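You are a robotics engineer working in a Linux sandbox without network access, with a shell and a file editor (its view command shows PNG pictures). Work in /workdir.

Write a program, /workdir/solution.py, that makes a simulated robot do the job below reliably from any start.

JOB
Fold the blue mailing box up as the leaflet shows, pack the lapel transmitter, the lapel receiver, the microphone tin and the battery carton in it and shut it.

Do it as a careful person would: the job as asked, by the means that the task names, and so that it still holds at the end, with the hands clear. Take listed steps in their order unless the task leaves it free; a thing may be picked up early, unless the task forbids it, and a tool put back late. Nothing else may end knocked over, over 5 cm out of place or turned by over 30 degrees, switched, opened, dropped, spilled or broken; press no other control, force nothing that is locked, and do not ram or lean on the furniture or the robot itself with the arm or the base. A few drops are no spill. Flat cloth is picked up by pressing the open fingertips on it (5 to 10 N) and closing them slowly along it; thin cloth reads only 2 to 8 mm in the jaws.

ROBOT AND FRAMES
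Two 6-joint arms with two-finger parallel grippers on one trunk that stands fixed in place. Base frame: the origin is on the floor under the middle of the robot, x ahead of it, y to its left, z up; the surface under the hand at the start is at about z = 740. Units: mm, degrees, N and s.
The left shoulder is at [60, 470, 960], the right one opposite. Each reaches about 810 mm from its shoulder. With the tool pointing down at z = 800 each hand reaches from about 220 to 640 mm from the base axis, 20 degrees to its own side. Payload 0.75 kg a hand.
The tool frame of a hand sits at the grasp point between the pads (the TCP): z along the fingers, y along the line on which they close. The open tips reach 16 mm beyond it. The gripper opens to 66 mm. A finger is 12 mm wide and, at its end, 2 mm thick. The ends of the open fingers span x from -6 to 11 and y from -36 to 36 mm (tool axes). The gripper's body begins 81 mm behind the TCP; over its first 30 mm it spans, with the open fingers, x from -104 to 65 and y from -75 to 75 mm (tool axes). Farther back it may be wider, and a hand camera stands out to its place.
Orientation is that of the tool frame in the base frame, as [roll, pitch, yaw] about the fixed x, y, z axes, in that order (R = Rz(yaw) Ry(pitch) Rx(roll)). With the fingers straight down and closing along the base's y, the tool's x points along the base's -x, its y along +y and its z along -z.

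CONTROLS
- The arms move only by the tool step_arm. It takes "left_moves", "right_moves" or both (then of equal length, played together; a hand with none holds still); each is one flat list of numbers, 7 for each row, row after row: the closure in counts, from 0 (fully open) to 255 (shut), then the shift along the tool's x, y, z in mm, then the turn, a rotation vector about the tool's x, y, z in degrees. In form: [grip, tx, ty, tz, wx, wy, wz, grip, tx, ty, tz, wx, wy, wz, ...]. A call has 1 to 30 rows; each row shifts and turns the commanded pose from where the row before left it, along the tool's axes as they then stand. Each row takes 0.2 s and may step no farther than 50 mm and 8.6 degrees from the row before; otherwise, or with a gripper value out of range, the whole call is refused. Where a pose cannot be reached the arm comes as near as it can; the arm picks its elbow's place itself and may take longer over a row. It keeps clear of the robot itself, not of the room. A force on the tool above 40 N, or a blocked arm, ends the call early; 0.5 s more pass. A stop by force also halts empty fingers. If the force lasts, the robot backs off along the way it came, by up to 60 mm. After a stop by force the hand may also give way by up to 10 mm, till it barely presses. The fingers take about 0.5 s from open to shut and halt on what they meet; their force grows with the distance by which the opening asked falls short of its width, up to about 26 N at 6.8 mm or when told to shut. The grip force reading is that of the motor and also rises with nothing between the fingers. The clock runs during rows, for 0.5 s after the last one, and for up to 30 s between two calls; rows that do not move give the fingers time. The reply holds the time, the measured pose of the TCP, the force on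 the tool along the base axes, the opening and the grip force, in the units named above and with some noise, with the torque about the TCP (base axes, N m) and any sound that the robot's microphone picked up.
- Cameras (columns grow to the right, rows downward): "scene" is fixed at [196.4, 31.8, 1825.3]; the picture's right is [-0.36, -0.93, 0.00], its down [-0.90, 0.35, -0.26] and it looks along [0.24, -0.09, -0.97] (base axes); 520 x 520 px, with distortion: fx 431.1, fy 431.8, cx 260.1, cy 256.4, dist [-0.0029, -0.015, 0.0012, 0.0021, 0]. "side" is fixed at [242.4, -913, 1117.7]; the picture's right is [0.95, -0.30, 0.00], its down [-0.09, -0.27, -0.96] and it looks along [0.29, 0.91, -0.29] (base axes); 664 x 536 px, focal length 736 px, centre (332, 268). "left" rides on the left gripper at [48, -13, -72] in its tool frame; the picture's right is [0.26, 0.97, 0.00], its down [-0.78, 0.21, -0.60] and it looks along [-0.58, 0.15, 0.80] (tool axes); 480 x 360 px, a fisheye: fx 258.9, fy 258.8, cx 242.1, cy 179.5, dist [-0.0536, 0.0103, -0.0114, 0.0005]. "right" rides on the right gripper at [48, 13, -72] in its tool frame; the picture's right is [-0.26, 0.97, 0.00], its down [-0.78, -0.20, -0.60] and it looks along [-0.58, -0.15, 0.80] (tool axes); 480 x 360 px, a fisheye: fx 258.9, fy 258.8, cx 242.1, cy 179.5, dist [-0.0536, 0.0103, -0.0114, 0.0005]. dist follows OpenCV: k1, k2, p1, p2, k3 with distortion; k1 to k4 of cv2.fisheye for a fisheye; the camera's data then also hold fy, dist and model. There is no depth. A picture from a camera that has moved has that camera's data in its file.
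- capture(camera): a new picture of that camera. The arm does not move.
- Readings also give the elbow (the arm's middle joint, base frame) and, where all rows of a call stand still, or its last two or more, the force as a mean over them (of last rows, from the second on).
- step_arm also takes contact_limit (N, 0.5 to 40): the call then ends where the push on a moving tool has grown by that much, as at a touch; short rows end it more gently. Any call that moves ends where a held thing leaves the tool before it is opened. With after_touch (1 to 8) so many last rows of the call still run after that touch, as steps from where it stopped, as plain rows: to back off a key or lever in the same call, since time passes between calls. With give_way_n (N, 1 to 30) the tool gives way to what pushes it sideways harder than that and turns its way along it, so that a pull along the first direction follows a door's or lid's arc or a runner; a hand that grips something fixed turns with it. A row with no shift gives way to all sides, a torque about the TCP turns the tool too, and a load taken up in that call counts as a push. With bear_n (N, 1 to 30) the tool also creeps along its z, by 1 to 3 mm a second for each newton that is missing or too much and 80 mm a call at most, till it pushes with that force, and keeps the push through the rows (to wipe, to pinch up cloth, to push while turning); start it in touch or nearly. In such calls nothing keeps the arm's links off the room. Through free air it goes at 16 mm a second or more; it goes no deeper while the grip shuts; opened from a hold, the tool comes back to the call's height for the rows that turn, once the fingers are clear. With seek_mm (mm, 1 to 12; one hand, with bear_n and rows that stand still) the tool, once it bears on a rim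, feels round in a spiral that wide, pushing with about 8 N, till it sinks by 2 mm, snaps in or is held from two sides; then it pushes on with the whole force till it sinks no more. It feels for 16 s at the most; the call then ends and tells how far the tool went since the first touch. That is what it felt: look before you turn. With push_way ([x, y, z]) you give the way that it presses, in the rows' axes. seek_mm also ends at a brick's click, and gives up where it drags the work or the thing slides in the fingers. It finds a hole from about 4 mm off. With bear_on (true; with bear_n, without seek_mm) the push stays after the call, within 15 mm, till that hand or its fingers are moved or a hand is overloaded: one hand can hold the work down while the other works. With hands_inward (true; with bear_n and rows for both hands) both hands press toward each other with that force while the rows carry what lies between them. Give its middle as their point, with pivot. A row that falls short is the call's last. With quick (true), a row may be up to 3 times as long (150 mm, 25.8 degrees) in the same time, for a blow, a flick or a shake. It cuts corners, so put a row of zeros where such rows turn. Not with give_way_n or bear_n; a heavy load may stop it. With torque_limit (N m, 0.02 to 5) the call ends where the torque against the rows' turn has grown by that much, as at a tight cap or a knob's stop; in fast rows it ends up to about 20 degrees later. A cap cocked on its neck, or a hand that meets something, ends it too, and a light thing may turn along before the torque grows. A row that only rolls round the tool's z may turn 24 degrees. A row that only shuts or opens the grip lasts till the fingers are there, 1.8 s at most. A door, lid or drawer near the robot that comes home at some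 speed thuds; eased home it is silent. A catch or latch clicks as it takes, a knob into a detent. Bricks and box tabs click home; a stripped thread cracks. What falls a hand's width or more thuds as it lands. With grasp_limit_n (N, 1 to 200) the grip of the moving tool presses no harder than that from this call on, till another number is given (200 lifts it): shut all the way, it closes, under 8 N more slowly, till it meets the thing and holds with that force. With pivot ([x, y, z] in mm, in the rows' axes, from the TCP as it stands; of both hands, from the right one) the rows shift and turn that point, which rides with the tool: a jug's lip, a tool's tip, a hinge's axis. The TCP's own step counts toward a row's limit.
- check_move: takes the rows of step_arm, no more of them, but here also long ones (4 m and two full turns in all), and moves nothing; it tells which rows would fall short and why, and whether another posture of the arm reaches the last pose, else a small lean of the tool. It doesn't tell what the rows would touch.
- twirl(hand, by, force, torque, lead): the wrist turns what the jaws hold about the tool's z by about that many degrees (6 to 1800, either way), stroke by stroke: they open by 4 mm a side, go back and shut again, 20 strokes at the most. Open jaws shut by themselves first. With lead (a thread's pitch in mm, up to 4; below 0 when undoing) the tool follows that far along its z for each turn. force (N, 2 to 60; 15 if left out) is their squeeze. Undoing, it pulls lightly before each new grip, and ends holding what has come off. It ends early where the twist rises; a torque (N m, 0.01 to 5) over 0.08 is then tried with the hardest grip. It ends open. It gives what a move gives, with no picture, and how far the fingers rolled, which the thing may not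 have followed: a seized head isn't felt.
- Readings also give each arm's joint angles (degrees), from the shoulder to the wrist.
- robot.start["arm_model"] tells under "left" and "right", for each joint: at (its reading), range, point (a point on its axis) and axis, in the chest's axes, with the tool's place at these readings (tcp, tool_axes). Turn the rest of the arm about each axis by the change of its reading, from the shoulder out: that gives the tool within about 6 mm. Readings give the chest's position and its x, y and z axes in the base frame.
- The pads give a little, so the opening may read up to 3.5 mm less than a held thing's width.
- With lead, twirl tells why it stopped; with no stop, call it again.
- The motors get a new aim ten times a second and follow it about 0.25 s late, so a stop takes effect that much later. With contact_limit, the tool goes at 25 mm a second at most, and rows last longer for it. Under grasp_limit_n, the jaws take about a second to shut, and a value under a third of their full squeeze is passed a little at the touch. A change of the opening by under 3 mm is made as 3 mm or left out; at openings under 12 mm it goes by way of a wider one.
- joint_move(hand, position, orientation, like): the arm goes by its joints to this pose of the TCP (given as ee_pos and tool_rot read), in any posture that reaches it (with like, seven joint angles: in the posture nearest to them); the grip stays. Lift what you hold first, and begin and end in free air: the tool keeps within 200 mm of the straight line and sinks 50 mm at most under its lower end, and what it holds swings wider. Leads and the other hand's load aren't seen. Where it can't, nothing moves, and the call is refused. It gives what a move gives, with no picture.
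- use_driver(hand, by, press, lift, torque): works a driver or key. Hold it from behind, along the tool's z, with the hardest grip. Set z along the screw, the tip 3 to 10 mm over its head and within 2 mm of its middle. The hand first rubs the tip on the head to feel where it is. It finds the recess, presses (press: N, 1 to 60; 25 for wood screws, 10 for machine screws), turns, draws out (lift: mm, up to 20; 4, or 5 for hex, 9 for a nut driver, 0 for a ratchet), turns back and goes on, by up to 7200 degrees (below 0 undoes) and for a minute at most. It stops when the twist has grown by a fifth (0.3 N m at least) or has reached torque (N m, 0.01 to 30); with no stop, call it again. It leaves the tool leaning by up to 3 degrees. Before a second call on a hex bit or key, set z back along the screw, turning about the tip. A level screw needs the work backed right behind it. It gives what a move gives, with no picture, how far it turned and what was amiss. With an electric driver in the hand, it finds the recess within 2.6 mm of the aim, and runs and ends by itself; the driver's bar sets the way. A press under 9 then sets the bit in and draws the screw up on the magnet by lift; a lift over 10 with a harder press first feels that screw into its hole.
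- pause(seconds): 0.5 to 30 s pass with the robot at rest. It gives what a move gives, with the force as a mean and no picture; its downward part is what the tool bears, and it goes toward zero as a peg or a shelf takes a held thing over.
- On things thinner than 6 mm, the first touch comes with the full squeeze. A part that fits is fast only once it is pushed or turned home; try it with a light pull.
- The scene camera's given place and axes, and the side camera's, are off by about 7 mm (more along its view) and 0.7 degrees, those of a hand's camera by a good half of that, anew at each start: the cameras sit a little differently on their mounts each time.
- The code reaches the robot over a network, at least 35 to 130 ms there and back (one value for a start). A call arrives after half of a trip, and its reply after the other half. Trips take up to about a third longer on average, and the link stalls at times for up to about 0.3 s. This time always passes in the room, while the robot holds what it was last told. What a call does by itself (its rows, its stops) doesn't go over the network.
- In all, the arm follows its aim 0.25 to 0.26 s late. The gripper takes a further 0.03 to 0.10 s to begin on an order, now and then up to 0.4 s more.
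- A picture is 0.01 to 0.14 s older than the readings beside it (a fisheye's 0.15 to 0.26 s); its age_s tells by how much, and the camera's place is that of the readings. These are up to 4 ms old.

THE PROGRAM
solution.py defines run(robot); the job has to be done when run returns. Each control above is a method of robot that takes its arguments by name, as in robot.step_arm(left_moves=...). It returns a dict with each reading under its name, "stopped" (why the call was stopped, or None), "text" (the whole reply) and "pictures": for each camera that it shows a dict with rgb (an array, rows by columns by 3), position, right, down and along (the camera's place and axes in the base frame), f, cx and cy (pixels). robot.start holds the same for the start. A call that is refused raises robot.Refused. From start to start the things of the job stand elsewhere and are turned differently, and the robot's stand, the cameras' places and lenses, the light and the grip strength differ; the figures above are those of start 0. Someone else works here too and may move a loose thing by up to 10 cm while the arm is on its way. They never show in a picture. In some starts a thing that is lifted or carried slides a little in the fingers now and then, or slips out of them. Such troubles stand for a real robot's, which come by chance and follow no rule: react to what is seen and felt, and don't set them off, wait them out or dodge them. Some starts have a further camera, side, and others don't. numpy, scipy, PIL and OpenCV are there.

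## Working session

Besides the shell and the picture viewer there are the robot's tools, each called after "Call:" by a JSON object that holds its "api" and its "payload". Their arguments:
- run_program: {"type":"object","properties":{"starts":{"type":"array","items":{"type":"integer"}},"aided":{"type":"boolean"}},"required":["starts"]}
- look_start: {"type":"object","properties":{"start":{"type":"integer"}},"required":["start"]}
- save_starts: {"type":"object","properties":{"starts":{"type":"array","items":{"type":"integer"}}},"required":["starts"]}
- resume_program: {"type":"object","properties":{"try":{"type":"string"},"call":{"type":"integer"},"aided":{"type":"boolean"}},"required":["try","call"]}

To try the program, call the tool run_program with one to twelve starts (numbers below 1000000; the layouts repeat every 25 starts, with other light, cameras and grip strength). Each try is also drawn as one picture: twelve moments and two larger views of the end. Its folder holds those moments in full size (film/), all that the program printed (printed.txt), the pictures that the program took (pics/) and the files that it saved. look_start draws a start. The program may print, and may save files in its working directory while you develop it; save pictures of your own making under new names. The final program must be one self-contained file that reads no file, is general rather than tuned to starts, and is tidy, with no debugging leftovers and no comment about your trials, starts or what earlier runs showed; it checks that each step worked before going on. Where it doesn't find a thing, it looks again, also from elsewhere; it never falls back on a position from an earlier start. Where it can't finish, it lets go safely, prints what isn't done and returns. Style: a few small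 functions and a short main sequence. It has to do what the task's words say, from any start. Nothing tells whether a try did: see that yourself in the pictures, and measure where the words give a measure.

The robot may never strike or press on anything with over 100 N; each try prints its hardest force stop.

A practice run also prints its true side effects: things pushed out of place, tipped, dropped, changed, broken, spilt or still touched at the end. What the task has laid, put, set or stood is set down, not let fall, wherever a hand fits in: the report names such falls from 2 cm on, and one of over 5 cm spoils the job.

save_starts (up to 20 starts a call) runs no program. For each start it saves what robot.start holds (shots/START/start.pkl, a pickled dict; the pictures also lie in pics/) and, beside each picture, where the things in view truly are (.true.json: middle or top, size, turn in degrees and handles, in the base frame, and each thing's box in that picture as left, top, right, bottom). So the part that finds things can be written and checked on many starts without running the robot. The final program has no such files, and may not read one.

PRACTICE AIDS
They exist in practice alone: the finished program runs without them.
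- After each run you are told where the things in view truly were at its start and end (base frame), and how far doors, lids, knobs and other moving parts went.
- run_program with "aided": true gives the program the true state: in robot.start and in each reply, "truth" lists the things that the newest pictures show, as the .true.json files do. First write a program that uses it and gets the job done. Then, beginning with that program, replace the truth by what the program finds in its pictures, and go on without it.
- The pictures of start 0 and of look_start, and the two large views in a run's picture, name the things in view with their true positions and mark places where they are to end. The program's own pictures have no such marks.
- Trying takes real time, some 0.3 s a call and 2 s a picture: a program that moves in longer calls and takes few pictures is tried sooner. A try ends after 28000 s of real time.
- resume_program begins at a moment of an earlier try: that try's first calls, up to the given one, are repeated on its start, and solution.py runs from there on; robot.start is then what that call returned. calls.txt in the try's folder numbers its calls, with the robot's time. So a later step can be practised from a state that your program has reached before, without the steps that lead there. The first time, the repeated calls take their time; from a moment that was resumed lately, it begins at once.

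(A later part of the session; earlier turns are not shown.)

```bash
cd /workdir; cat dev/p6_shut.py dev/p7_main.py dev/p3_calib.py dev/p4_items.py
```

```text
# ---------------------------------------------------------------- shutting

PACKING_PLACE = (398, -14)


def press_rim(arms, box):
    axes = tool_axes(90, 48)
    tip, hand = fingertip(axes), box.front_hand
    arms.holder = hand
    arms.travel({hand: box.mark((0, -77, 80), axes, tip, width=40)})
    arms.move({hand: [box.mark((0, -77, 59), axes, tip), box.mark((0, -77, 56), axes, tip, -4 * UP)]}, step=6, rest=1)
    arms.move({hand: box.mark((0, -77, 56), axes, tip, (0, 2, -18))}, rest=2)


def raise_lid(arms, box):
    """Swings the lid off the table by a wing, so that a finger can get behind it."""
    def on_wing(back, width, off=0.0):
        T, axes = panel_frames({'back': back})['lid'], tool_axes(-90, 59)
        return box.mark(apply(T, (-96, 195, 20) - off * axes[:, 2]), T[:3, :3] @ axes, TIPS, width=width)
    hand = box.lid_hand
    arms.travel({hand: on_wing(0, 34, 50)})
    arms.move({hand: [on_wing(0, 34), on_wing(0, 0)]}, step=10, rest=3)
    arms.move({hand: [on_wing(a, 0) for a in range(5, 56, 5)]}, step=10, rest=5)
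    arms.move({hand: [on_wing(a, 0) for a in (46, 37, 28)] + [on_wing(28, 34)] * 2 + [on_wing(28, 34, 50)]}, step=12)
    box.folds['back'] = 22


def shoehorn(box, angle, flap, force=0.0, off=0.0):
    """The shut fingers, with the back of one all but upright against the flap's free edge."""
    _, y, z = apply(panel_frames({'back': 90, 'lid': angle - 90, 'flap': flap})['flap'], (0, 332, 0))
    return box.mark((0, y - off, max(z - 15, 63)), tool_axes(90, 58, 90), TIPS, (0, force, 0), 0)


def swing_lid(arms, box):
    """Pushes the lid up and over till its wings are in the box."""
    hand = box.lid_hand
    arms.travel({hand: behind_lid(box, 4, 200)}, clear=TABLE + 170)
    arms.move({hand: [behind_lid(box, 5, 125)] +
               [behind_lid(box, a, np.interp(a, (15, 60), (120, 105)), 1) for a in range(15, 91, 15)]}, step=12, rest=2)
    arms.move({hand: [behind_lid(box, a, 103, 1.5) for a in (100, 110, 120, 135, 146)]}, step=10, rest=1)
    box.folds.update(back=88, lid=58)


def tuck_flap(arms, box):
    """One hand bends the flap in behind the front wall while the other presses the lid down near its hinge."""
    hand, other = box.lid_hand, box.front_hand
    here, front = arms.here(other), box.pose()[:3, :3] @ (0, -1, 0.33)
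    arms.move({other: [here.shifted((0, 0, 0)), here.shifted(45 * front)]}, step=12)
    still_there(arms, box)
    arms.move({other: shoehorn(box, 156, 55, off=25)}, step=12)
    arms.move({hand: [behind_lid(box, 146, 75, 1.5), behind_lid(box, 156, 75, 2)]}, step=6, rest=1)
    arms.move({other: [shoehorn(box, 156, flap, (flap - 55) / 13) for flap in (55, 65, 78, 92, 106)]}, step=5, rest=2)
    for angle, flap in ((160, 106), (163, 106), (166, 105)):
        arms.move({hand: behind_lid(box, angle, 75, 4), other: shoehorn(box, angle, flap, 4)}, step=5, rest=1)
    arms.move({other: arms.here(other).shifted(35 * front)}, step=6)
    arms.move({hand: [behind_lid(box, a, 75, force) for a, force in ((172, 3), (176, 5), (179, 7))]}, step=5, rest=2)
    let_go(arms, hand, 20)


def press_lid(arms, box):
    """Presses the lid home near its front, and keeps it there while the creases settle."""
    hand, home = box.lid_hand, behind_lid(box, 180, 125)
    park(arms, box.front_hand)
    arms.travel({hand: home.shifted(25 * UP)}, clear=TABLE + 95)
    arms.move({hand: [home.shifted(8 * UP), behind_lid(box, 180, 125, 9)]}, step=8)
    arms.wait(10)
    if (arms.pose(hand) - home.pose)[2, 3] > 5:
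        raise Trouble('the lid does not go down')
    let_go(arms, hand)


def shut(arms, box):
    if find_lid(arms, box) == 0:
        bring(arms, box, *PACKING_PLACE, slack=3)
    press_rim(arms, box)
    if box.folds['back'] == 0:
        raise_lid(arms, box)
    still_there(arms, box)
    if box.folds['lid'] < 90:
        swing_lid(arms, box)
        tuck_flap(arms, box)
    press_lid(arms, box)
    park(arms)
    arms.wait(5)
    if find_lid(arms, box) < 180:
        raise Trouble('the lid has sprung open')


# ---------------------------------------------------------------- the job

def attempt(arms, step, *arguments):
    """Runs a step, and after any trouble gets the hands clear and tries it again."""
    for tries_left in (2, 1, 0):
        try:
            return step(arms, *arguments)
        except (Trouble, arms.robot.Refused) as trouble:
            retreat(arms)
            if not tries_left:
                raise Trouble(trouble)


def survey_work_place(arms, box):
    bring(arms, box, 390, -80)
    survey(arms, box)


def plan(box, items):
    """The steps of the job: what each is for, the function that does it, and its arguments."""
    return ([('survey the blank', survey, box)] +
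            [('make room for folding', clear_away, box, item, items) for item in items] +
            [('survey the work place', survey_work_place, box)] +
            [('raise the sides', raise_side, box, s) for s in (1, -1)] +
            [('turn the ears in', turn_ears, box, e) for e in (-1, 1)] +
            [('roll the front wall in', roll_front, box), ('fold the back wall up', raise_back, box)] +
            [("fold the lid's wings", raise_wing, box, s) for s in (1, -1)] +
            [("fold the lid's flap", raise_flap, box), ('set the box ready for packing', bring, box, *PACKING_PLACE)] +
            [('pack the ' + item.name, pack, box, item, items) for item in items] +
            [('shut the lid', shut, box)])


def run(robot):
    arms, steps = Arms(robot), [('the whole job',)]
    try:
        steps = plan(attempt(arms, find_blank), microphone_set())
        while steps:
            attempt(arms, *steps[0][1:])
            steps.pop(0)
    except Trouble as trouble:
        print('Stopped: %s. Not done: %s.' % (trouble, ', '.join(dict.fromkeys(step[0] for step in steps))))


# ---------------------------------------------------------------- calibration

ARM_ERROR_SIZES = np.r_[0.4, 0.5, 0.6, 1.0, 2.5, 3.5, 6, 6, 4, 3, 3, 4, 0.4, 0.4, 0.4]
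SCENE_ERROR_SIZES = np.r_[4, 4, 8, 0.3, 0.3, 0.5]
PLACE_ERROR_SIZES = np.r_[30, 30, 3]
SURVEY_POSES = ((40, 200, 0, 55, 0), (60, 120, -25, 50, -60), (40, 130, 0, 80, -90),
                (0, 100, 0, 50, 0), (40, 130, 0, 75, 90), (20, 150, 25, 50, 60))


def survey_pictures(arms, hand, box):
    """Pictures of the flat blank from a hand in several postures."""
    centre = np.minimum(apply(box.pose(), (0, 60, 0)), (440, np.inf, np.inf))
    s, heading, pics = SIDE[hand], bearing(hand, centre), []
    for back, height, turn, slope, roll in SURVEY_POSES:
        T = frame(centre + rot(UP, heading + s * turn) @ (-back, 0, height), tool_axes(heading + s * turn, slope, s * roll))
        while joints_for(hand, T)[1] < 25:
            T[:3, 3] -= rot(UP, heading) @ (10, 0, 0)
        arms.travel({hand: Mark(T, width=OPEN)}, clear=TABLE + 80, rest=2)
        pics.append(look(arms, hand))
    park(arms, hand)
    return pics


def calibrate(arms, box, surveys):
    """Fits both arms' joint offsets, the three cameras' mounts and the blank's places to the surveys."""
    sizes = np.r_[ARM_ERROR_SIZES, ARM_ERROR_SIZES, SCENE_ERROR_SIZES, np.tile(PLACE_ERROR_SIZES, len(surveys))]
    numbers = {'left': np.arange(15), 'right': np.arange(15, 30), 'scene': np.arange(30, 36)}

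    def view(pic, k, place):
        own = np.r_[numbers[pic['name']], 36 + 3 * k + np.arange(3)]
        return pic, own, lambda v: (
            inverse(box.pose(place + (v * sizes[own])[-3:])) @ true_camera(pic, (v * sizes[own])[:-3]), {})
    known = np.r_[arms.arm['left'].errors, arms.arm['right'].errors, arms.scene_errors, np.zeros(3 * len(surveys))]
    x, left = fit_edges([view(pic, k, place) for k, (place, pics) in enumerate(surveys) for pic in pics],
                        known / sizes, (50, 40, 25, 12, 6, 3) if len(surveys) == 1 else (8, 3))
    x *= sizes
    names = [pic['name'] for _, pics in surveys for pic in pics]
    for name in numbers:
        errors = np.concatenate([e for e, n in zip(left, names) if n == name])
        if np.sum(np.abs(errors) < 1) < (60 if name == 'scene' else 250):
            raise Trouble('the %s camera does not agree with the blank' % name)
    for h, arm in arms.arm.items():
        arm.errors = x[numbers[h]]
        arm.meant = arms.pose(h)
        arm.posture = arm.strained = arm.joints(arm.meant)
    arms.scene_errors = x[numbers['scene']]
    arms.surveys = [(place + change, pics) for (place, pics), change in zip(surveys, x[36:].reshape(-1, 3))]
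    box.place = arms.surveys[-1][0].copy()


def survey(arms, box):
    """Learns where the hands and cameras truly are, with the flat blank as the gauge."""
    pics, place = [locate(arms, box)], box.place.copy()
    for hand in HANDS:
        pics += survey_pictures(arms, hand, box)
    locate(arms, box)
    if np.abs(box.place - place).max() > 2:
        raise Trouble('the blank was moved during the survey')
    calibrate(arms, box, arms.surveys + [(place, pics)])


# ---------------------------------------------------------------- the things to pack

class Item:
    """A thing to pack: its size, the shares of the colours that mark it, and its berth (offset from
    the middle of the box's inside and heading of its length). Its place is x, y and the heading of its length."""

    def __init__(self, name, length, width, colours, berth):
        self.name, self.length, self.width, self.colours, self.berth = name, length, width, colours, berth
        self.round, self.place = length == width, None

    def outline(self, heading, lean):
        """The outline around its middle, seen with its top displaced against its foot by lean."""
        turns = np.linspace(0, 2 * np.pi, 24)
        corners = np.c_[np.cos(turns), np.sin(turns)] if self.round else np.array(rectangle(-1, 1, -1, 1))
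        face = corners * (self.length / 2, self.width / 2) @ rot(UP, heading)[:2, :2].T
        return cv2.convexHull(np.float32(np.r_[face - lean / 2, face + lean / 2]))[:, 0]


ITEM_HEIGHT = 19.0


def microphone_set():
    return [Item('lapel transmitter', 64, 46, {'black': 0.25, 'green': 0.06}, (45, -25, 0)),
            Item('lapel receiver', 64, 46, {'grey': 0.35, 'green': 0.06}, (-40, -25, 0)),
            Item('microphone tin', 49, 49, {'red': 0.45}, (42, 35, -90)),
            Item('battery carton', 54, 31, {'yellow': 0.3}, (-40, 30, 0))]


def match_item(view, item, headings, lean):
    """The best place for a blob of the item's shape and colours with free ground around it, and its score."""
    found, middle = [], np.zeros(2)
    for heading in [0] if item.round else headings:
        outline = [item.outline(heading, lean)]
        body, gap, ring = (view.draw(outline, margin, middle) for margin in (0, 2, 10))

        def share(colour):
            return summed(view.colour[colour], body) / body.sum()
        clutter = view.colour['thing'] + 0.5 * (1 - view.colour['seen'])
        scores = share('thing') - (summed(clutter, ring) - summed(clutter, gap)) / (ring.sum() - gap.sum())
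        for colour, least in item.colours.items():
            scores *= np.clip(share(colour) / least, 0.7 * (colour == 'green'), 1)
        score, place = view.peak(scores)
        found.append((score, *place, heading))
    return max(found)[0], np.array(max(found)[1:])


def spot_item(pic, item, centre=(480, 0), span=(640, 1400)):
    """Looks for an item in a picture, and notes its place if it is there."""
    z = TABLE + ITEM_HEIGHT / 2
    _, place = match_item(TopView(pic, centre, span, 3.0, z), item, range(0, 180, 15), np.zeros(2))
    view = TopView(pic, place, (130, 130), 1.0, z)
    lean = (place[:2] - view.eye[:2]) * ITEM_HEIGHT / (view.eye[2] - z)
    score, place = match_item(view, item, place[2] + np.arange(-21, 22, 3), lean)
    if item.round:
        place[2] = bearing('left' if place[1] > 0 else 'right', place)
    if score > 0.55:
        item.place = place
    return score > 0.55


def find_item(arms, item):
    """Looks for an item with the scene camera, and failing that with each hand's, from place to place."""
    park(arms)
    if spot_item(look(arms), item):
        return
    for x, y in ((250, 460), (390, 430), (510, 400), (270, 170), (410, 170)):
        for hand in HANDS:
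            arms.travel({hand: Mark(frame((x, y * SIDE[hand], 950), tool_axes(0, 85)), width=OPEN)}, rest=2)
            found = spot_item(look(arms, hand), item)
            park(arms, hand)
            if found:
                return
    raise Trouble('the %s is nowhere to be seen' % item.name)


STEEP = 80
HOVER = frame((0, 0, -110))


def grip_pose(hand, place, slope, skew=0):
    """The tool's pose for an item at a place, with the fingers closing across its width."""
    outward = bearing(hand, place)
    axes = tool_axes(outward + wrap(2 * (place[2] - outward)) / 2 + skew, slope)
    return frame(np.r_[place[:2], TABLE + 12] - axes @ (3.5, 0, 9), axes)


def awkwardness(hand, T):
    """How near a grip comes to the end of the arm's reach, to the robot's stand and to the things at the back."""
    (q, spare), (over, spare_over) = joints_for(hand, T), joints_for(hand, T @ HOVER)
    body = apply(T, BODY)
    if min(spare, spare_over) < 20 or q[1] > 66 or over[4] > 108 or abs(q[3] - over[3]) > 25 or abs(q[5]) > 155:
        return np.inf
    if np.any((body[:, 0] < 195) & (body[:, 2] < 850)):
        return np.inf
    return 3 * max(0, q[1] - 58) + max(0, body[:, 0].max() - max(620, T[0, 3] + 40))


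def plan_grip(item):
    """The hand, slope and skew for the steepest and squarest grip that comes easily."""
    cost, *way = min((abs(STEEP - slope) + abs(skew) + awkwardness(hand, grip_pose(hand, item.place, slope, skew))
                      - 0.05 * SIDE[hand] * item.place[1], hand, slope, skew)
                     for hand in HANDS for slope in range(50, 111, 10) for skew in (0, 12, -12, 24, -24))
    if cost == np.inf:
        raise Trouble('the %s is out of reach' % item.name)
    return way


def hover_over(arms, item):
    """Brings a hand over the item, and follows it with that hand's camera if it has been moved."""
    for _ in range(3):
        hand, slope, skew = plan_grip(item)
        park(arms, *(h for h in HANDS if h != hand))
        expected = grip_pose(hand, item.place, slope, skew)
        arms.travel({hand: Mark(expected @ HOVER, width=OPEN)}, rest=2)
        if not spot_item(look(arms, hand), item, item.place, (330, 330)):
            break
        T = grip_pose(hand, item.place, slope, skew)
        if np.abs(untwist(inverse(expected) @ T)).max() < 15:
            return hand, slope, T
    raise Trouble('the %s is not where it was seen' % item.name)


def check_held(arms, hand, item):
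    if not 12 < arms.width(hand) < item.width + 8:
        raise Trouble('the %s is not in the fingers' % item.name)


def set_down(arms, hand, T):
    """Lowers what the hand holds until it stands, opens a little and rises."""
    arms.move({hand: [Mark(frame(6 * UP) @ T), Mark(T, -2 * UP)]}, step=14, rest=2)
    arms.move({hand: Mark(T, width=min(OPEN, arms.width(hand) + 11))}, rest=2, grasp_limit_n=200)
    arms.move({hand: Mark(T @ HOVER)}, step=20, rest=2)


def carry(arms, item, goal, height, floor=0.0, gap=20):
    """Takes an item to a goal, no higher than need be, and sees that it stands there."""
    hand, slope, start = hover_over(arms, item)
    end = frame(floor * UP) @ grip_pose(hand, goal, slope)
    arms.move({hand: [Mark(start @ frame((0, 0, -back)), width=min(OPEN, item.width + gap)) for back in (70, 25, 0)]}, step=14, rest=1)
    arms.move({hand: Mark(start, width=0)}, rest=6, grasp_limit_n=20)
    check_held(arms, hand, item)
    try:
        arms.travel({hand: Mark(frame(height * UP) @ end)}, clear=start[2, 3] + height, rest=1)
        check_held(arms, hand, item)
    except Trouble:
        if arms.width(hand) > 12:
            arms.travel({hand: Mark(frame(height * UP) @ start)}, clear=start[2, 3] + height)
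            set_down(arms, hand, start)
        raise
    set_down(arms, hand, end)
    arms.move({hand: Mark(end @ HOVER, width=OPEN)}, rest=2)
    if not spot_item(look(arms, hand), item, goal, (200, 200)) or np.linalg.norm(item.place[:2] - goal[:2]) > 20:
        raise Trouble('the %s is not where it was put' % item.name)


def in_the_way(item, box):
    """Whether an item lies where the box is worked on, or where the grip for packing it doesn't come easily."""
    x, y, _ = item.place
    return (x < 650 and -385 < y * box.mirror < 410) or plan_grip(item)[1] != STEEP


def set_aside(arms, item, items):
    """Moves an item to a free spot at its end of the table: the flatter the grip, the farther out."""
    hand, slope, _ = plan_grip(item)
    others = [other.place[:2] for other in items if other is not item and other.place is not None]

    def cost(spot):
        crowding = sum(max(0, 100 - np.linalg.norm(spot - other)) for other in others)
        return 20 * crowding + np.linalg.norm(spot - item.place[:2]) + 3 * abs(spot[0] - np.interp(slope, (60, 80), (530, 390)))
    spot = min((np.array([x, y * SIDE[hand]]) for x in range(330, 531, 10) for y in (440, 470)), key=cost)
    carry(arms, item, np.r_[spot, bearing(hand, spot)], 32)


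def clear_away(arms, box, item, items):
    find_item(arms, item)
    if in_the_way(item, box):
        set_aside(arms, item, items)
    park(arms)


def inside(box, item):
    x, y, _ = apply(inverse(box.pose()), np.r_[item.place[:2], TABLE])
    return abs(x) < 80 and abs(y) < 55


def pack(arms, box, item, items):
    find_item(arms, item)
    locate(arms, box)
    if plan_grip(item)[1] != STEEP:
        set_aside(arms, item, items)
    x, y, heading = item.berth
    berth = np.r_[apply(flat_pose(*box.place), (x, y + 3 * box.mirror, 0))[:2], heading + box.place[2]]
    carry(arms, item, berth, 68, floor=CARD - 1, gap=12 if inside(box, item) else 20)
    park(arms)
```

```bash
cd /workdir; cat dev/p2_see.py; cat dev/x_util.py dev/e1.py dev/mk.sh dev/lg.sh; cat dev/x_pry.py; cat dev/pries.py
```

```text
# ---------------------------------------------------------------- pictures

def true_camera(pic, errors):
    if pic['name'] in HANDS:
        return correction(pic['name'], pic['joints'], errors) @ pic['given'] @ twist(errors[9:15])
    return pic['given'] @ twist(errors)


def clear_of_arms(arms, pic):
    """The mask of a picture's pixels that the robot doesn't hide."""
    rows, columns = np.indices(pic['rgb'].shape[:2])
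    free = (np.hypot(columns - pic['cx'], rows - pic['cy']) < pic['f'] * 1.02).astype(np.uint8)
    for h, arm in arms.arm.items():
        hand = apply(arms.pose(h), hand_points(arms.width(h)))
        for points, radius in [(hand[:-len(BODY)], 4)] if h == pic['name'] else [(hand, 14), (arm_balls(h, arm.posture), 44)]:
            points = points[apply(inverse(pic['camera']), points)[:, 2] > radius]
            sizes = pic['f'] * radius / np.linalg.norm(points - pic['camera'][:3, 3], axis=1)
            for (u, v), size in zip(project(pic, pic['camera'], points), sizes):
                cv2.circle(free, (int(u), int(v)), int(size) + 1, 0, -1)
    return free > 0


TABLE_POINTS = block((270, 600), (-520, 520), (TABLE, TABLE))


def colour_masks(arms, pic):
    """Sorts the pixels by their tint against that of the table's wood, whatever the light."""
    free = clear_of_arms(arms, pic)
    v = np.log(cv2.GaussianBlur(pic['rgb'].astype(np.float32), (0, 0), 0.6) + 8)
    table = sample(v * free[..., None], project(pic, pic['camera'], TABLE_POINTS[None]))[0]
    table = table[(table[:, 0] - table[:, 2] > 0.15) & (table[:, 0] > 4.2)]
    if len(table) > 40:
        arms.wood[pic['name']] = np.median(table, axis=0)
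    v -= arms.wood.get(pic['name'], (5.1, 4.9, 4.65))
    red, blue, light = v[..., 0] - v[..., 1], v[..., 2] - v[..., 1], v[..., :2].mean(axis=2)
    wood = (np.abs(red) < 0.14) & (-0.24 < blue) & (blue < 0.16) & (light > -0.85)
    card = (red < -0.36) & (blue > 0.42)
    masks = {'wood': wood, 'card': card, 'thing': ~wood & ~card, 'red': red > 0.2, 'yellow': (blue < -0.3) & (light > -0.3),
             'green': (red < -0.31) & (blue < 0.27) & (light > -0.7), 'black': ~card & (light < -0.65),
             'grey': ~card & (red < -0.12) & (blue > 0.18) & (light > -0.55), 'seen': free}
    return {name: (mask & free).astype(np.float32) for name, mask in masks.items()}


def look(arms, name='scene'):
    """A new picture, with its camera's true pose and its colours sorted."""
    pic = dict(arms.robot.capture(camera=name)['pictures'][name], name=name)
    pic['given'] = camera_pose(pic)
    if name in HANDS:
        pic['joints'] = arms.arm[name].angles(arms.last)
    pic['camera'] = true_camera(pic, arms.arm[name].errors if name in HANDS else arms.scene_errors)
    pic['colours'] = colour_masks(arms, pic)
    return pic


def sample(image, pixels):
    px = np.asarray(pixels, np.float32)
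    return cv2.remap(image, px[..., 0], px[..., 1], cv2.INTER_LINEAR, borderMode=cv2.BORDER_CONSTANT)


class TopView:
    """A picture's colours, laid out on a patch of a level plane."""

    def __init__(self, pic, centre, span, mm, z=TABLE):
        self.eye, self.mm, self.z = pic['camera'][:3, 3], mm, z
        self.corner = np.asarray(centre[:2], float) - np.asarray(span) / 2
        grid = np.stack(np.meshgrid(*(np.arange(0, s, mm) for s in span), [z], indexing='ij'), -1)[:, :, 0]
        pixels = project(pic, pic['camera'], grid + np.r_[self.corner, 0])
        self.colour = {name: sample(mask, pixels) for name, mask in pic['colours'].items()}

    def draw(self, outlines, margin=0, around=None):
        """The mask of some outlines, grown by a margin: on this view, or as a kernel around a point."""
        corner, shape = self.corner, self.colour['seen'].shape
        if around is not None:
            half = np.ceil((np.abs(np.concatenate(outlines) - around).max(axis=0) + margin) / self.mm).astype(int) + 1
            corner, shape = around - half * self.mm, 2 * half + 1
        mask = np.zeros(shape, np.uint8)
        for outline in outlines:
            points = np.round((outline - corner)[:, ::-1] / self.mm * 8).astype(np.int32)
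            cv2.fillPoly(mask, [points], 1, shift=3)
            if margin:
                cv2.polylines(mask, [points], True, 1, int(2 * margin / self.mm), shift=3)
        return mask.astype(np.float32)

    def card(self):
        """The card's mask, without the blue floor beyond the table."""
        wood = cv2.morphologyEx((self.colour['wood'] > 0.7).astype(np.uint8), cv2.MORPH_OPEN, np.ones((3, 3)))
        table = np.zeros(wood.shape, np.float32)
        if wood.any():
            cv2.fillConvexPoly(table, cv2.convexHull(cv2.findNonZero(wood)), 1)
        return self.colour['card'] * table

    def peak(self, scores):
        """The highest score and its place."""
        return scores.max(), self.corner + self.mm * np.array(np.unravel_index(scores.argmax(), scores.shape))


def summed(image, kernel):
    return cv2.filter2D(image, -1, kernel, borderType=cv2.BORDER_CONSTANT)


# ---------------------------------------------------------------- seeing the box

def outline_samples(spacing=7.0):
    """Points along the panels' borders: panel, place on the blank, and direction of the border."""
    names, points, along = [], [], []
    for name, (_, _, _, outline) in PANELS.items():
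        corners = np.array(outline, float)
        for a, b in zip(corners, np.roll(corners, -1, axis=0)):
            n = max(1, int(np.linalg.norm(b - a) / spacing))
            for k in range(n):
                names.append(name)
                points.append(a + (b - a) * (k + 0.5) / n)
                along.append(unit(b - a))
    return np.array([list(PANELS).index(n) for n in names]), np.array(points), np.array(along)


EDGE_PANEL, EDGE_POINT, EDGE_ALONG = outline_samples()


def edge_points(folds):
    """The borders' points in the box's frame, their directions, and the step from there to the card's face."""
    T = np.array(list(panel_frames(folds).values()))[EDGE_PANEL]
    half = T[:, :3, 2] * CARD / 2
    return (np.einsum('nij,nj->ni', T[:, :3, :2], EDGE_POINT) + T[:, :3, 3] + half,
            np.einsum('nij,nj->ni', T[:, :3, :2], EDGE_ALONG), half)


def silhouette(pic, camera, folds):
    """The box's mask in a picture, with the camera given in the box's frame."""
    h, w = pic['rgb'].shape[:2]
    mask = np.zeros((h * 2, w * 2), np.uint8)
    for name, T in panel_frames(folds).items():
        corners = np.array(PANELS[name][3], float)
        border = np.concatenate([np.linspace(a, b, 10, endpoint=False) for a, b in zip(corners, np.roll(corners, -1, 0))])
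        for z in (0, CARD):
            px = project(pic, camera, apply(T, np.c_[border, np.full(len(border), z)]))
            cv2.fillPoly(mask, [np.round(np.clip(px * 2 + 0.5, -5000, 5000) * 8).astype(np.int32)], 1, shift=3)
    return cv2.resize(mask.astype(np.float32), (w, h), interpolation=cv2.INTER_AREA)


def match_edges(pic, camera, folds, reach):
    """For the points of the box's silhouette: where card turns to wood within reach of them.
    Gives their numbers, the face they lie on, the picture's normals and the pixels found."""
    middle, along, half = edge_points(folds)
    px = project(pic, camera, middle)
    tangent = project(pic, camera, middle + along) - px
    normal = np.c_[tangent[:, 1], -tangent[:, 0]] / (np.linalg.norm(tangent, axis=1, keepdims=True) + 1e-9)
    face = np.sum((project(pic, camera, middle + half) - px) * normal, axis=1)
    mask = silhouette(pic, camera, folds)
    probe = (np.abs(face)[:, None] + np.array([2.0, 4.0, 7.0]))[..., None] * normal[:, None]
    ahead, behind = sample(mask, px[:, None] + probe), sample(mask, px[:, None] - probe)
    out = np.where(ahead.max(1) < 0.3, 1, 0) - np.where(behind.max(1) < 0.3, 1, 0)
    normal = normal * out[:, None]
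    start = px + np.abs(face)[:, None] * normal
    steps = np.arange(-reach - 4, reach + 4.01, 0.5)
    across = start[:, None] + steps[None, :, None] * normal[:, None]
    card, wood = (sample(pic['colours'][name], across) > 0.5 for name in ('card', 'wood'))
    red = sample(pic['rgb'][..., 0].astype(np.float32), across)
    edge = card[:, :-14] & card[:, 2:-12] & wood[:, 12:-2] & wood[:, 14:]
    rise = np.where(edge, red[:, 9:-5] - red[:, 5:-9], 0) * np.exp(-0.5 * (steps[7:-7] / (0.8 * reach + 1))**2)
    best = rise.argmax(axis=1)
    good = np.flatnonzero((out != 0) & (rise.max(axis=1) > 8) & (apply(inverse(camera), middle)[:, 2] > 25))
    window = red[good[:, None], best[good, None] + np.arange(15)]
    low, high = window[:, :3].mean(1, keepdims=True), window[:, -3:].mean(1, keepdims=True)
    share = np.clip((window - low) / np.maximum(high - low, 1), 0, 1)
    offset = steps[best[good] + 14] + 0.25 - 0.5 * share.sum(axis=1)
    return good, np.sign(face * out)[good], normal[good], start[good] + offset[:, None] * normal[good]


def edge_errors(pic, camera, folds, match):
    good, face, normal, found = match
    middle, _, half = edge_points(folds) if folds else FLAT_EDGES
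    return np.sum((project(pic, camera, middle[good] + face[:, None] * half[good]) - found) * normal, axis=1)


FLAT_EDGES = edge_points({})


def fit_edges(views, x, reaches):
    """Fits unknowns x, each in units of its likely size, to the box's edges. A view is a picture, the
    numbers of its unknowns, and a function of them that gives the camera in the box's frame and the folds.
    Gives the unknowns, and for each view the errors that are left, in pixels."""
    for reach in reaches:
        matches = [match_edges(pic, *model(x[own]), reach) for pic, own, model in views]
        for _ in range(2):
            stiffness, pull, left = 0.5 * np.eye(len(x)), 0.5 * x, []
            for (pic, own, model), match in zip(views, matches):
                errors = edge_errors(pic, *model(x[own]), match)
                slopes = np.array([edge_errors(pic, *model(x[own] + step), match) - errors
                                   for step in 0.01 * np.eye(len(own))]) / 0.01
                weighted = slopes / (1 + (errors / max(0.7, reach / 4))**2)
                stiffness[np.ix_(own, own)] += weighted @ slopes.T
                pull[own] += weighted @ errors
                left.append(errors)
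            x = x - np.linalg.solve(stiffness, pull)
    return x, left


def search_box(pic, box, yaws, states=({},)):
    """Notes the place and the folds, among these yaws and states, with which the box covers most card and least wood."""
    view = TopView(pic, (450, 0), (800, 1300), 3.0)
    evidence, found = view.card() - view.colour['wood'], []
    for yaw, state in product(yaws, states):
        folds = {**box.folds, **state}
        kernel = view.draw(box.outlines(view.eye, folds, np.r_[box.place[:2], yaw]), around=box.place[:2])
        score, place = view.peak(summed(evidence, kernel))
        found.append((score, np.r_[place, yaw], folds))
    _, box.place, box.folds = max(found, key=lambda f: f[0])


def fit_box(pic, box):
    """Refines the box's place by its edges. Gives the angles that its folds seem to have."""
    start, names = box.place.copy(), list(box.folds)

    def model(v):
        return (inverse(box.pose(start + v[:3] * (10, 10, 3))) @ pic['camera'],
                {name: box.folds[name] + 6 * change for name, change in zip(names, v[3:])})
    x, (errors,) = fit_edges([(pic, np.arange(3 + len(names)), model)], np.zeros(3 + len(names)), (6, 4, 2))
    if np.sum(np.abs(errors) < 1) < 25:
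        raise Trouble('the box cannot be made out')
    box.place = start + x[:3] * (10, 10, 3)
    return model(x)[1]


def locate(arms, box, states=({},)):
    """Finds the box anew with the scene camera. Gives that picture."""
    pic = look(arms)
    search_box(pic, box, box.place[2] + np.arange(-30, 31, 3), states)
    fit_box(pic, box)
    return pic


def find_blank(arms):
    park(arms)
    pic, box = look(arms), Box((400, 0, 0), 1)
    search_box(pic, box, np.arange(-180, 180, 3))
    if abs(box.place[2]) > 90:
        box = Box((*box.place[:2], wrap(box.place[2] + 180)), -1)
    fit_box(pic, box)
    return box


def still_covered(pic, box, panel):
    """Of the table that a panel should have left bare, the share that card still covers."""
    view = TopView(pic, box.place, (600, 900), 2.0)
    flat = box.outlines(view.eye, {})[list(PANELS).index(panel)]
    bare = view.draw([flat]) * (1 - view.draw(box.outlines(view.eye, box.folds), 6))
    card, wood = np.sum(bare * view.card()), np.sum(bare * view.colour['wood'])
    return card / max(card + wood, 30)


# ================================================================ DEV ONLY
import pickle, os, time, functools, json, traceback
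FLOG=open("forces.txt","a")
np.set_printoptions(precision=1,suppress=True,linewidth=200)
SHORT={'left':'L','right':'R','front':'F','back':'B','wall':'w','lid wing':'wing','inner':'in','lid flap':'flap',' ':''}
LOG=open('log.txt','a'); TRUTH={}; BASE=[0]; STATE={}; VERBOSE=[1]
def truth(r): return {t['name'].replace('blue mailing box','box').replace('box ',''):t for t in r.get('truth',[])}
def short(k):
    for a,b in SHORT.items(): k=k.replace(a,b)
    return k
def angles(t=None):
    t=TRUTH if t is None else t; b=t.get('box',{})
    return '%s %s%s '%(b.get('centre',[0])[:2],b.get('yaw'),' tilt %s'%b['tilt'] if b.get('tilt') else '')+' '.join('%s=%d'%(short(k),round(v['now'])) for k,v in sorted(t.items()) if 'now' in v and abs(v['now'])>1.5)
def log(*a): print(*[round(float(v),2) if isinstance(v,(float,np.floating)) else v for v in a],file=LOG,flush=True)
def ncall(A): return BASE[0]+A.robot._n-1
class Spy:
    def __init__(s,r): s.__dict__['r']=r
    def __getattr__(s,k): return getattr(s.r,k)
    def capture(s,**kw):
        r=s.r.capture(**kw); t=truth(r)
        if kw['camera']=='scene': TRUTH.clear()
        TRUTH.update(t); return r
    def step_arm(s,**kw):
        r=s.r.step_arm(**kw)
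        fn=[f.name for f in traceback.extract_stack()[:-1] if f.name not in('send','play','move','_wmove','travel','g','logged','attempt','run','<module>','resume')][-3:]
        print(json.dumps([BASE[0]+s.r._n-1,fn,[h+'_moves' in kw for h in HANDS]]+[[np.round(r[h+'_contact_force'],1).tolist(),np.round(STATE['A'].arm[h].push,1).tolist() if 'A' in STATE else 0,r[h+'_joint angles'],r[h+'_width'],np.round((STATE['A'].arm[h].pose(r)-STATE['A'].arm[h].meant)[:3,3],1).tolist() if 'A' in STATE else 0] for h in HANDS]),file=FLOG,flush=True)
        odd={k:v for k,v in r.items() if k not in STD and not k.startswith(('left_','right_')) and 'joints allow' not in k}
        if odd or r['stopped']: log('!! call',BASE[0]+s.r._n-1,str(odd)[:110],str(r['stopped'])[:80])
        return r
STD=('stops so far','stopped','text','clock','chest position','chest axes','truth','pictures')
def true_place():
    t=TRUTH; b=t['box']; ys=[]
    for k,v in t.items():
        if k in('front wall','back wall') and 'axis' in v:
            a=np.degrees(np.arctan2(v['axis'][1],v['axis'][0])); ys.append(b['yaw']+(a-b['yaw']+90)%180-90)
    return np.r_[b['centre'][:2],wrap(2*np.mean(ys+[b['yaw']]))/2]
def hook(name,after=None,before=None):
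    f=globals()[name]
    @functools.wraps(f)
    def g(*a,**k):
        if before: before(*a,**k)
        r=f(*a,**k)
        if after: after(r,*a,**k)
        return r
    globals()[name]=g
def snap(A,tag):
    A.robot.capture(camera='scene'); log('#',ncall(A),tag,angles())
def _fit(r,pic,box):
    if VERBOSE[0]: log('  fit',pic['name'],box.place,'err',box.place-true_place() if 'box' in TRUTH else '',' '.join('%s=%d'%(k,v) for k,v in r.items() if 'ear' not in k) if VERBOSE[0]>1 else '','|',angles() if VERBOSE[0]>1 else '')
hook('fit_box',_fit)
hook('calibrate',lambda r,A,box,s:log('  calib',A.arm['left'].errors,A.arm['right'].errors,A.scene_errors,'place err',box.place-true_place() if 'box' in TRUTH else ''))
hook('still_covered',lambda r,pic,box,p:log('  covered',p,r) if r>0.05 else 0)
def _spot(r,pic,it,*a):
    t=TRUTH.get(it.name)
    if VERBOSE[0] or not r or STATE['score']<0.75 or (t and np.abs(it.place[:2]-t['centre'][:2]).max()>9): log('  spot',pic['name'],it.name.split()[1],'%.2f'%STATE['score'],it.place if r else 'NOT FOUND','err' if t and r else '',np.r_[it.place[:2]-t['centre'][:2],0 if it.round else wrap(2*(it.place[2]-t['yaw']-90))/2] if t and r else '')
hook('spot_item',_spot); hook('match_item',lambda r,*a:STATE.update(score=r[0]))
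hook('check_held',before=lambda A,h,it:log('  held',A.width(h),A.last[h+'_grip_force']) if VERBOSE[0] else 0)
hook('drag',before=lambda A,box,goal:log('  drag',box.place,'->',goal) if VERBOSE[0] else STATE.update(drags=STATE.get('drags',0)+1))
def save(A,name,*rest):
    d={k:v for k,v in A.__dict__.items() if k not in('robot','last','surveys')}
    d['arm']={h:a.__dict__ for h,a in A.arm.items()}
    pickle.dump((d,STATE['box'].__dict__,[i.place for i in STATE['items']],ncall(A)),open('%s.pkl'%name,'wb'))
def restore(robot,path):
    A=Arms.__new__(Arms); d,b,pl,BASE[0]=pickle.load(open('/workdir/runs/'+path+'.pkl','rb')); A.__dict__.update(d); A.robot,A.last,A.surveys=Spy(robot),robot.start,[]
    for h in HANDS: a=Arm.__new__(Arm); a.__dict__.update(d['arm'][h]); A.arm[h]=a
    if 'left_ee_pos' not in A.last: A.last=robot.pause(seconds=0.5)
    box=Box.__new__(Box); box.__dict__.update(b); items=microphone_set()
    for i,p in zip(items,pl): i.place=p
    STATE.update(box=box,items=items,A=A); A.__dict__.setdefault("holder",None); return A,box,items
hook('plan',before=lambda box,items:STATE.update(box=box,items=items))
_attempt=attempt
def attempt(arms,step,*a):
    STATE['A']=arms
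    if not isinstance(arms.robot,Spy): arms.robot=Spy(arms.robot)
    def logged(arms,*a):
        n=ncall(arms); t0=time.time()
        if 'box' in STATE: save(arms,'c%d'%n)
        log('>',n,step.__name__,*[getattr(x,'name',x) for x in a if not isinstance(x,(Box,list))])
        try: r=step(arms,*a)
        except Exception as e: log('TROUBLE',ncall(arms),repr(e)[:150],angles()); raise
        log('< ok %ds d%d'%(time.time()-t0,STATE.pop('drags',0)),angles()); return r
    return _attempt(arms,logged,*a)
def resume(robot,path,first,last=99):
    A,box,items=restore(robot,path)
    try:
        for st in plan(box,items)[first:last]: attempt(A,*st[1:])
    except Trouble as e: log('GAVE UP',e)
    return A,box,items
WATCH={}
_move=Arms.move
def _wmove(s,paths,*a,**k):
    _move(s,paths,*a,**k)
    fn=[f.name for f in traceback.extract_stack()[:-1]][-1]
    if fn in WATCH:
        for c in WATCH[fn]: s.robot.capture(camera=c)
        log('#',ncall(s),fn,'w',[s.width(h) for h in paths],angles())
Arms.move=_wmove
def lidstate(A,box,tag):
    A.robot.capture(camera='scene'); t=TRUTH; g=lambda k:round(t[k]['now']) if k in t else -999
    B=inverse(box.pose()); out=[]
    for h in (box.lid_hand,box.front_hand):
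        out+=['|',apply(B,apply(A.pose(h),(3.5,0,15))).round(),'e',(B[:3,:3]@(A.pose(h)-A.arm[h].meant)[:3,3]).round()]
    log(ncall(A),tag,'B/L/F',g('back wall'),g('lid'),g('lid flap'),'w',g('left lid wing'),g('right lid wing'),t['box']['centre'][:2],t['box'].get('tilt',''),*out)
def lidwatch(box,names,cams=()):
    def m(s,paths,*a,**k):
        _move(s,paths,*a,**k); fn=traceback.extract_stack()[-2].name
        if fn in names:
            for c in cams: s.robot.capture(camera=c)
            lidstate(s,box,fn[:5])
    Arms.move=m
VERBOSE[0]=0
def _placed(r,A,item,goal,*a,**k):
    t=TRUTH.get(item.name); b=TRUTH.get('box'); box=STATE['box']
    if t and 'floor' in k: log('  placed off',np.round((np.array(t['centre'][:2])-b['centre'][:2])-(goal[:2]-box.place[:2])))
hook('carry',_placed)
def _tm(s,paths,*a,**k):
    _move(s,paths,*a,**k); fn=traceback.extract_stack()[-2].name
    if fn=='tuck_flap' and len(paths)==2 and 'truth' in s.robot.start: lidstate(s,STATE['box'],'tuck')
Arms.move=_tm
#!/bin/bash
cd /workdir; cat dev/p[0-9]*.py dev/x_util.py "$@" > solution.py; python3 -m py_compile solution.py
#!/bin/bash
# lg.sh RUN [from-pattern]
R=/workdir/runs/$1; cat $R/log.txt | sed -e 's/ [LR][BF]ear=\(8[6-9]\|9[0-2]\)//g; s/ [LR]side=\(8[8-9]\|90\)//g; s/ \(Fw\|inw\|wtop\)=\(89\|90\|91\)//g; s/\.0\b//g; s/  */ /g; s/\[ /[/g; s/ |\s*$//; s/the force on the tool passed its limit at/F/; s/(the readings.*//' | cut -c1-170 | sed -n "/${2:-^}/,\$p" | awk '/^>/{if(p)print p; p=$0; next} /^< ok/{print p" "$0; p=""; next} {if(p)print p; p=""; print} END{if(p)print p}' | sed -e 's/^> //; s/< ok [0-9]*s/ok/; s/clear_away/clr/; s/lapel \|microphone \|battery //'
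def ang(A,name):
    A.robot.capture(camera='scene')
    t=TRUTH.get(name)
    if t is None:
        A.robot.capture(camera=STATE['hand']); t=TRUTH.get(name)
    return round(t['now'],1) if t else None
def trial(A,box,hand,holder,crease,lean,flip,name,force=14,unload=(4,3,2,1,0,0,-1),lift=(1,1,2,4,6,8,11,14.4,17.8,21.2,24.6,28),undercut=15,step=8,lead=2,down=5,flatten=True,side=0):
    STATE['hand']=hand
    axes, tip = prying_axes(crease, lean, flip, undercut)
    out, edge = crease.out, crease.at(0, crease.reach, CARD / 2)
    sd=side*np.cross(UP,out)
    held, outward = A.here(holder), box.pose()[:3, :3] @ out
    A.move({hand: [box.mark(edge + 9 * out + 3 * UP, axes, tip, width=OPEN), box.mark(edge + 7 * out, axes, tip, -down * UP)]}, step=8)
    A.move({hand: box.mark(edge, axes, tip, -force * out - down * UP+sd), holder: Mark(held.pose, held.push + 0.6 * force * outward)}, step=3, rest=1)
    A.move({hand: [box.mark(edge, axes, tip, -force * out - d * UP+sd) for d in unload] +
               [box.mark(crease.at(a, crease.reach, 1), axes, tip, crease.push(a, lead + a / 20, force)+sd) for a in lift]}, step=step)
    e=inverse(box.pose())[:3,:3]@(A.pose(hand)-A.here(hand).pose)[:3,3]
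    a1=ang(A,name)
    A.move({hand: box.mark(edge + 9 * out + 8 * UP, axes, tip), holder: held}, step=5)
    a2=ang(A,name)
    if flatten and (a2 or 0)>0.3:
        A.move({hand:[box.mark(edge+9*out+30*UP,axes,tip),box.mark(edge-8*out+30*UP,axes,tip),box.mark(edge-8*out+CARD*UP,axes,tip,-8*UP)]},step=15); A.wait(20)
        A.move({hand:[box.mark(edge-8*out+12*UP,axes,tip),box.mark(edge+9*out+12*UP,axes,tip)]},step=15)
    locate(A,box)
    return '%s/%s%s'%(a1,a2,'' if e@out>-7 else 'x')
def stages(A,box,hand,holder,crease,lean,flip,name,force=14,undercut=15,lead=2,down=5,side=0,top=14,wait=0):
    STATE['hand']=hand
    axes, tip = prying_axes(crease, lean, flip, undercut)
    out, edge = crease.out, crease.at(0, crease.reach, CARD / 2)
    sd=side*np.cross(UP,out)
    held, outward = A.here(holder), box.pose()[:3, :3] @ out
    A.move({hand: [box.mark(edge + 9 * out + 3 * UP, axes, tip, width=OPEN), box.mark(edge + 7 * out, axes, tip, -down * UP)]}, step=8)
    A.move({hand: box.mark(edge, axes, tip, -force * out - down * UP+sd), holder: Mark(held.pose, held.push + 0.7 * force * outward)}, step=3, rest=1)
    m=lambda a:box.mark(crease.at(a, crease.reach, 1), axes, tip, crease.push(a, lead + a / 20, force)+sd)
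    A.move({hand: [box.mark(edge, axes, tip, -force * out - d * UP+sd) for d in (4,3,2,1,0,0,-1)] + [m(a) for a in (1,1,2,4)]}, step=8)
    res=[]
    for a in range(6,40,2):
        A.move({hand:m(a)})
        if wait: A.wait(wait)
        v=ang(A,name); e=inverse(box.pose())[:3,:3]@(A.pose(hand)-A.here(hand).pose)[:3,3]
        if e@out<-7: res.append('x'); break
        res.append('%.0f'%v); last=e
        if v>top: break
    A.move({hand: box.mark(edge + 9 * out + 8 * UP, axes, tip), holder: held}, step=5)
    a2=ang(A,name)
    locate(A,box)
    return ' '.join(res)+' /%s'%a2+(' e%s'%last.round() if len(res)>1 else '')
import sys,json,numpy as np
f=lambda v:'['+' '.join('%d'%round(x) for x in np.ravel(v))+']'
for run in sys.argv[1:]:
    R=[json.loads(l) for l in open('/workdir/runs/%s/forces.txt'%run)]
    print(run)
    for i,(c,fn,mv,*a) in enumerate(R[:-3]):
        if 'pry' in fn and sum(mv)==1:
            k=mv.index(True)
            if np.allclose(a[k][1],(0,0,-5)) and all(R[i+1][2]):
                b,d=R[i+1][3+k],R[i+2][3+k]; ok=np.linalg.norm(d[4])<13
                print('  ',c,[x for x in fn if x.startswith('raise')],'LR'[k],'table F',f(a[k][0]),'e',a[k][4][2],'| push',f(b[1]),'F',f(b[0]),'e',b[4][2],'| end e',f(d[4]),'OK' if ok else 'MISS')
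```

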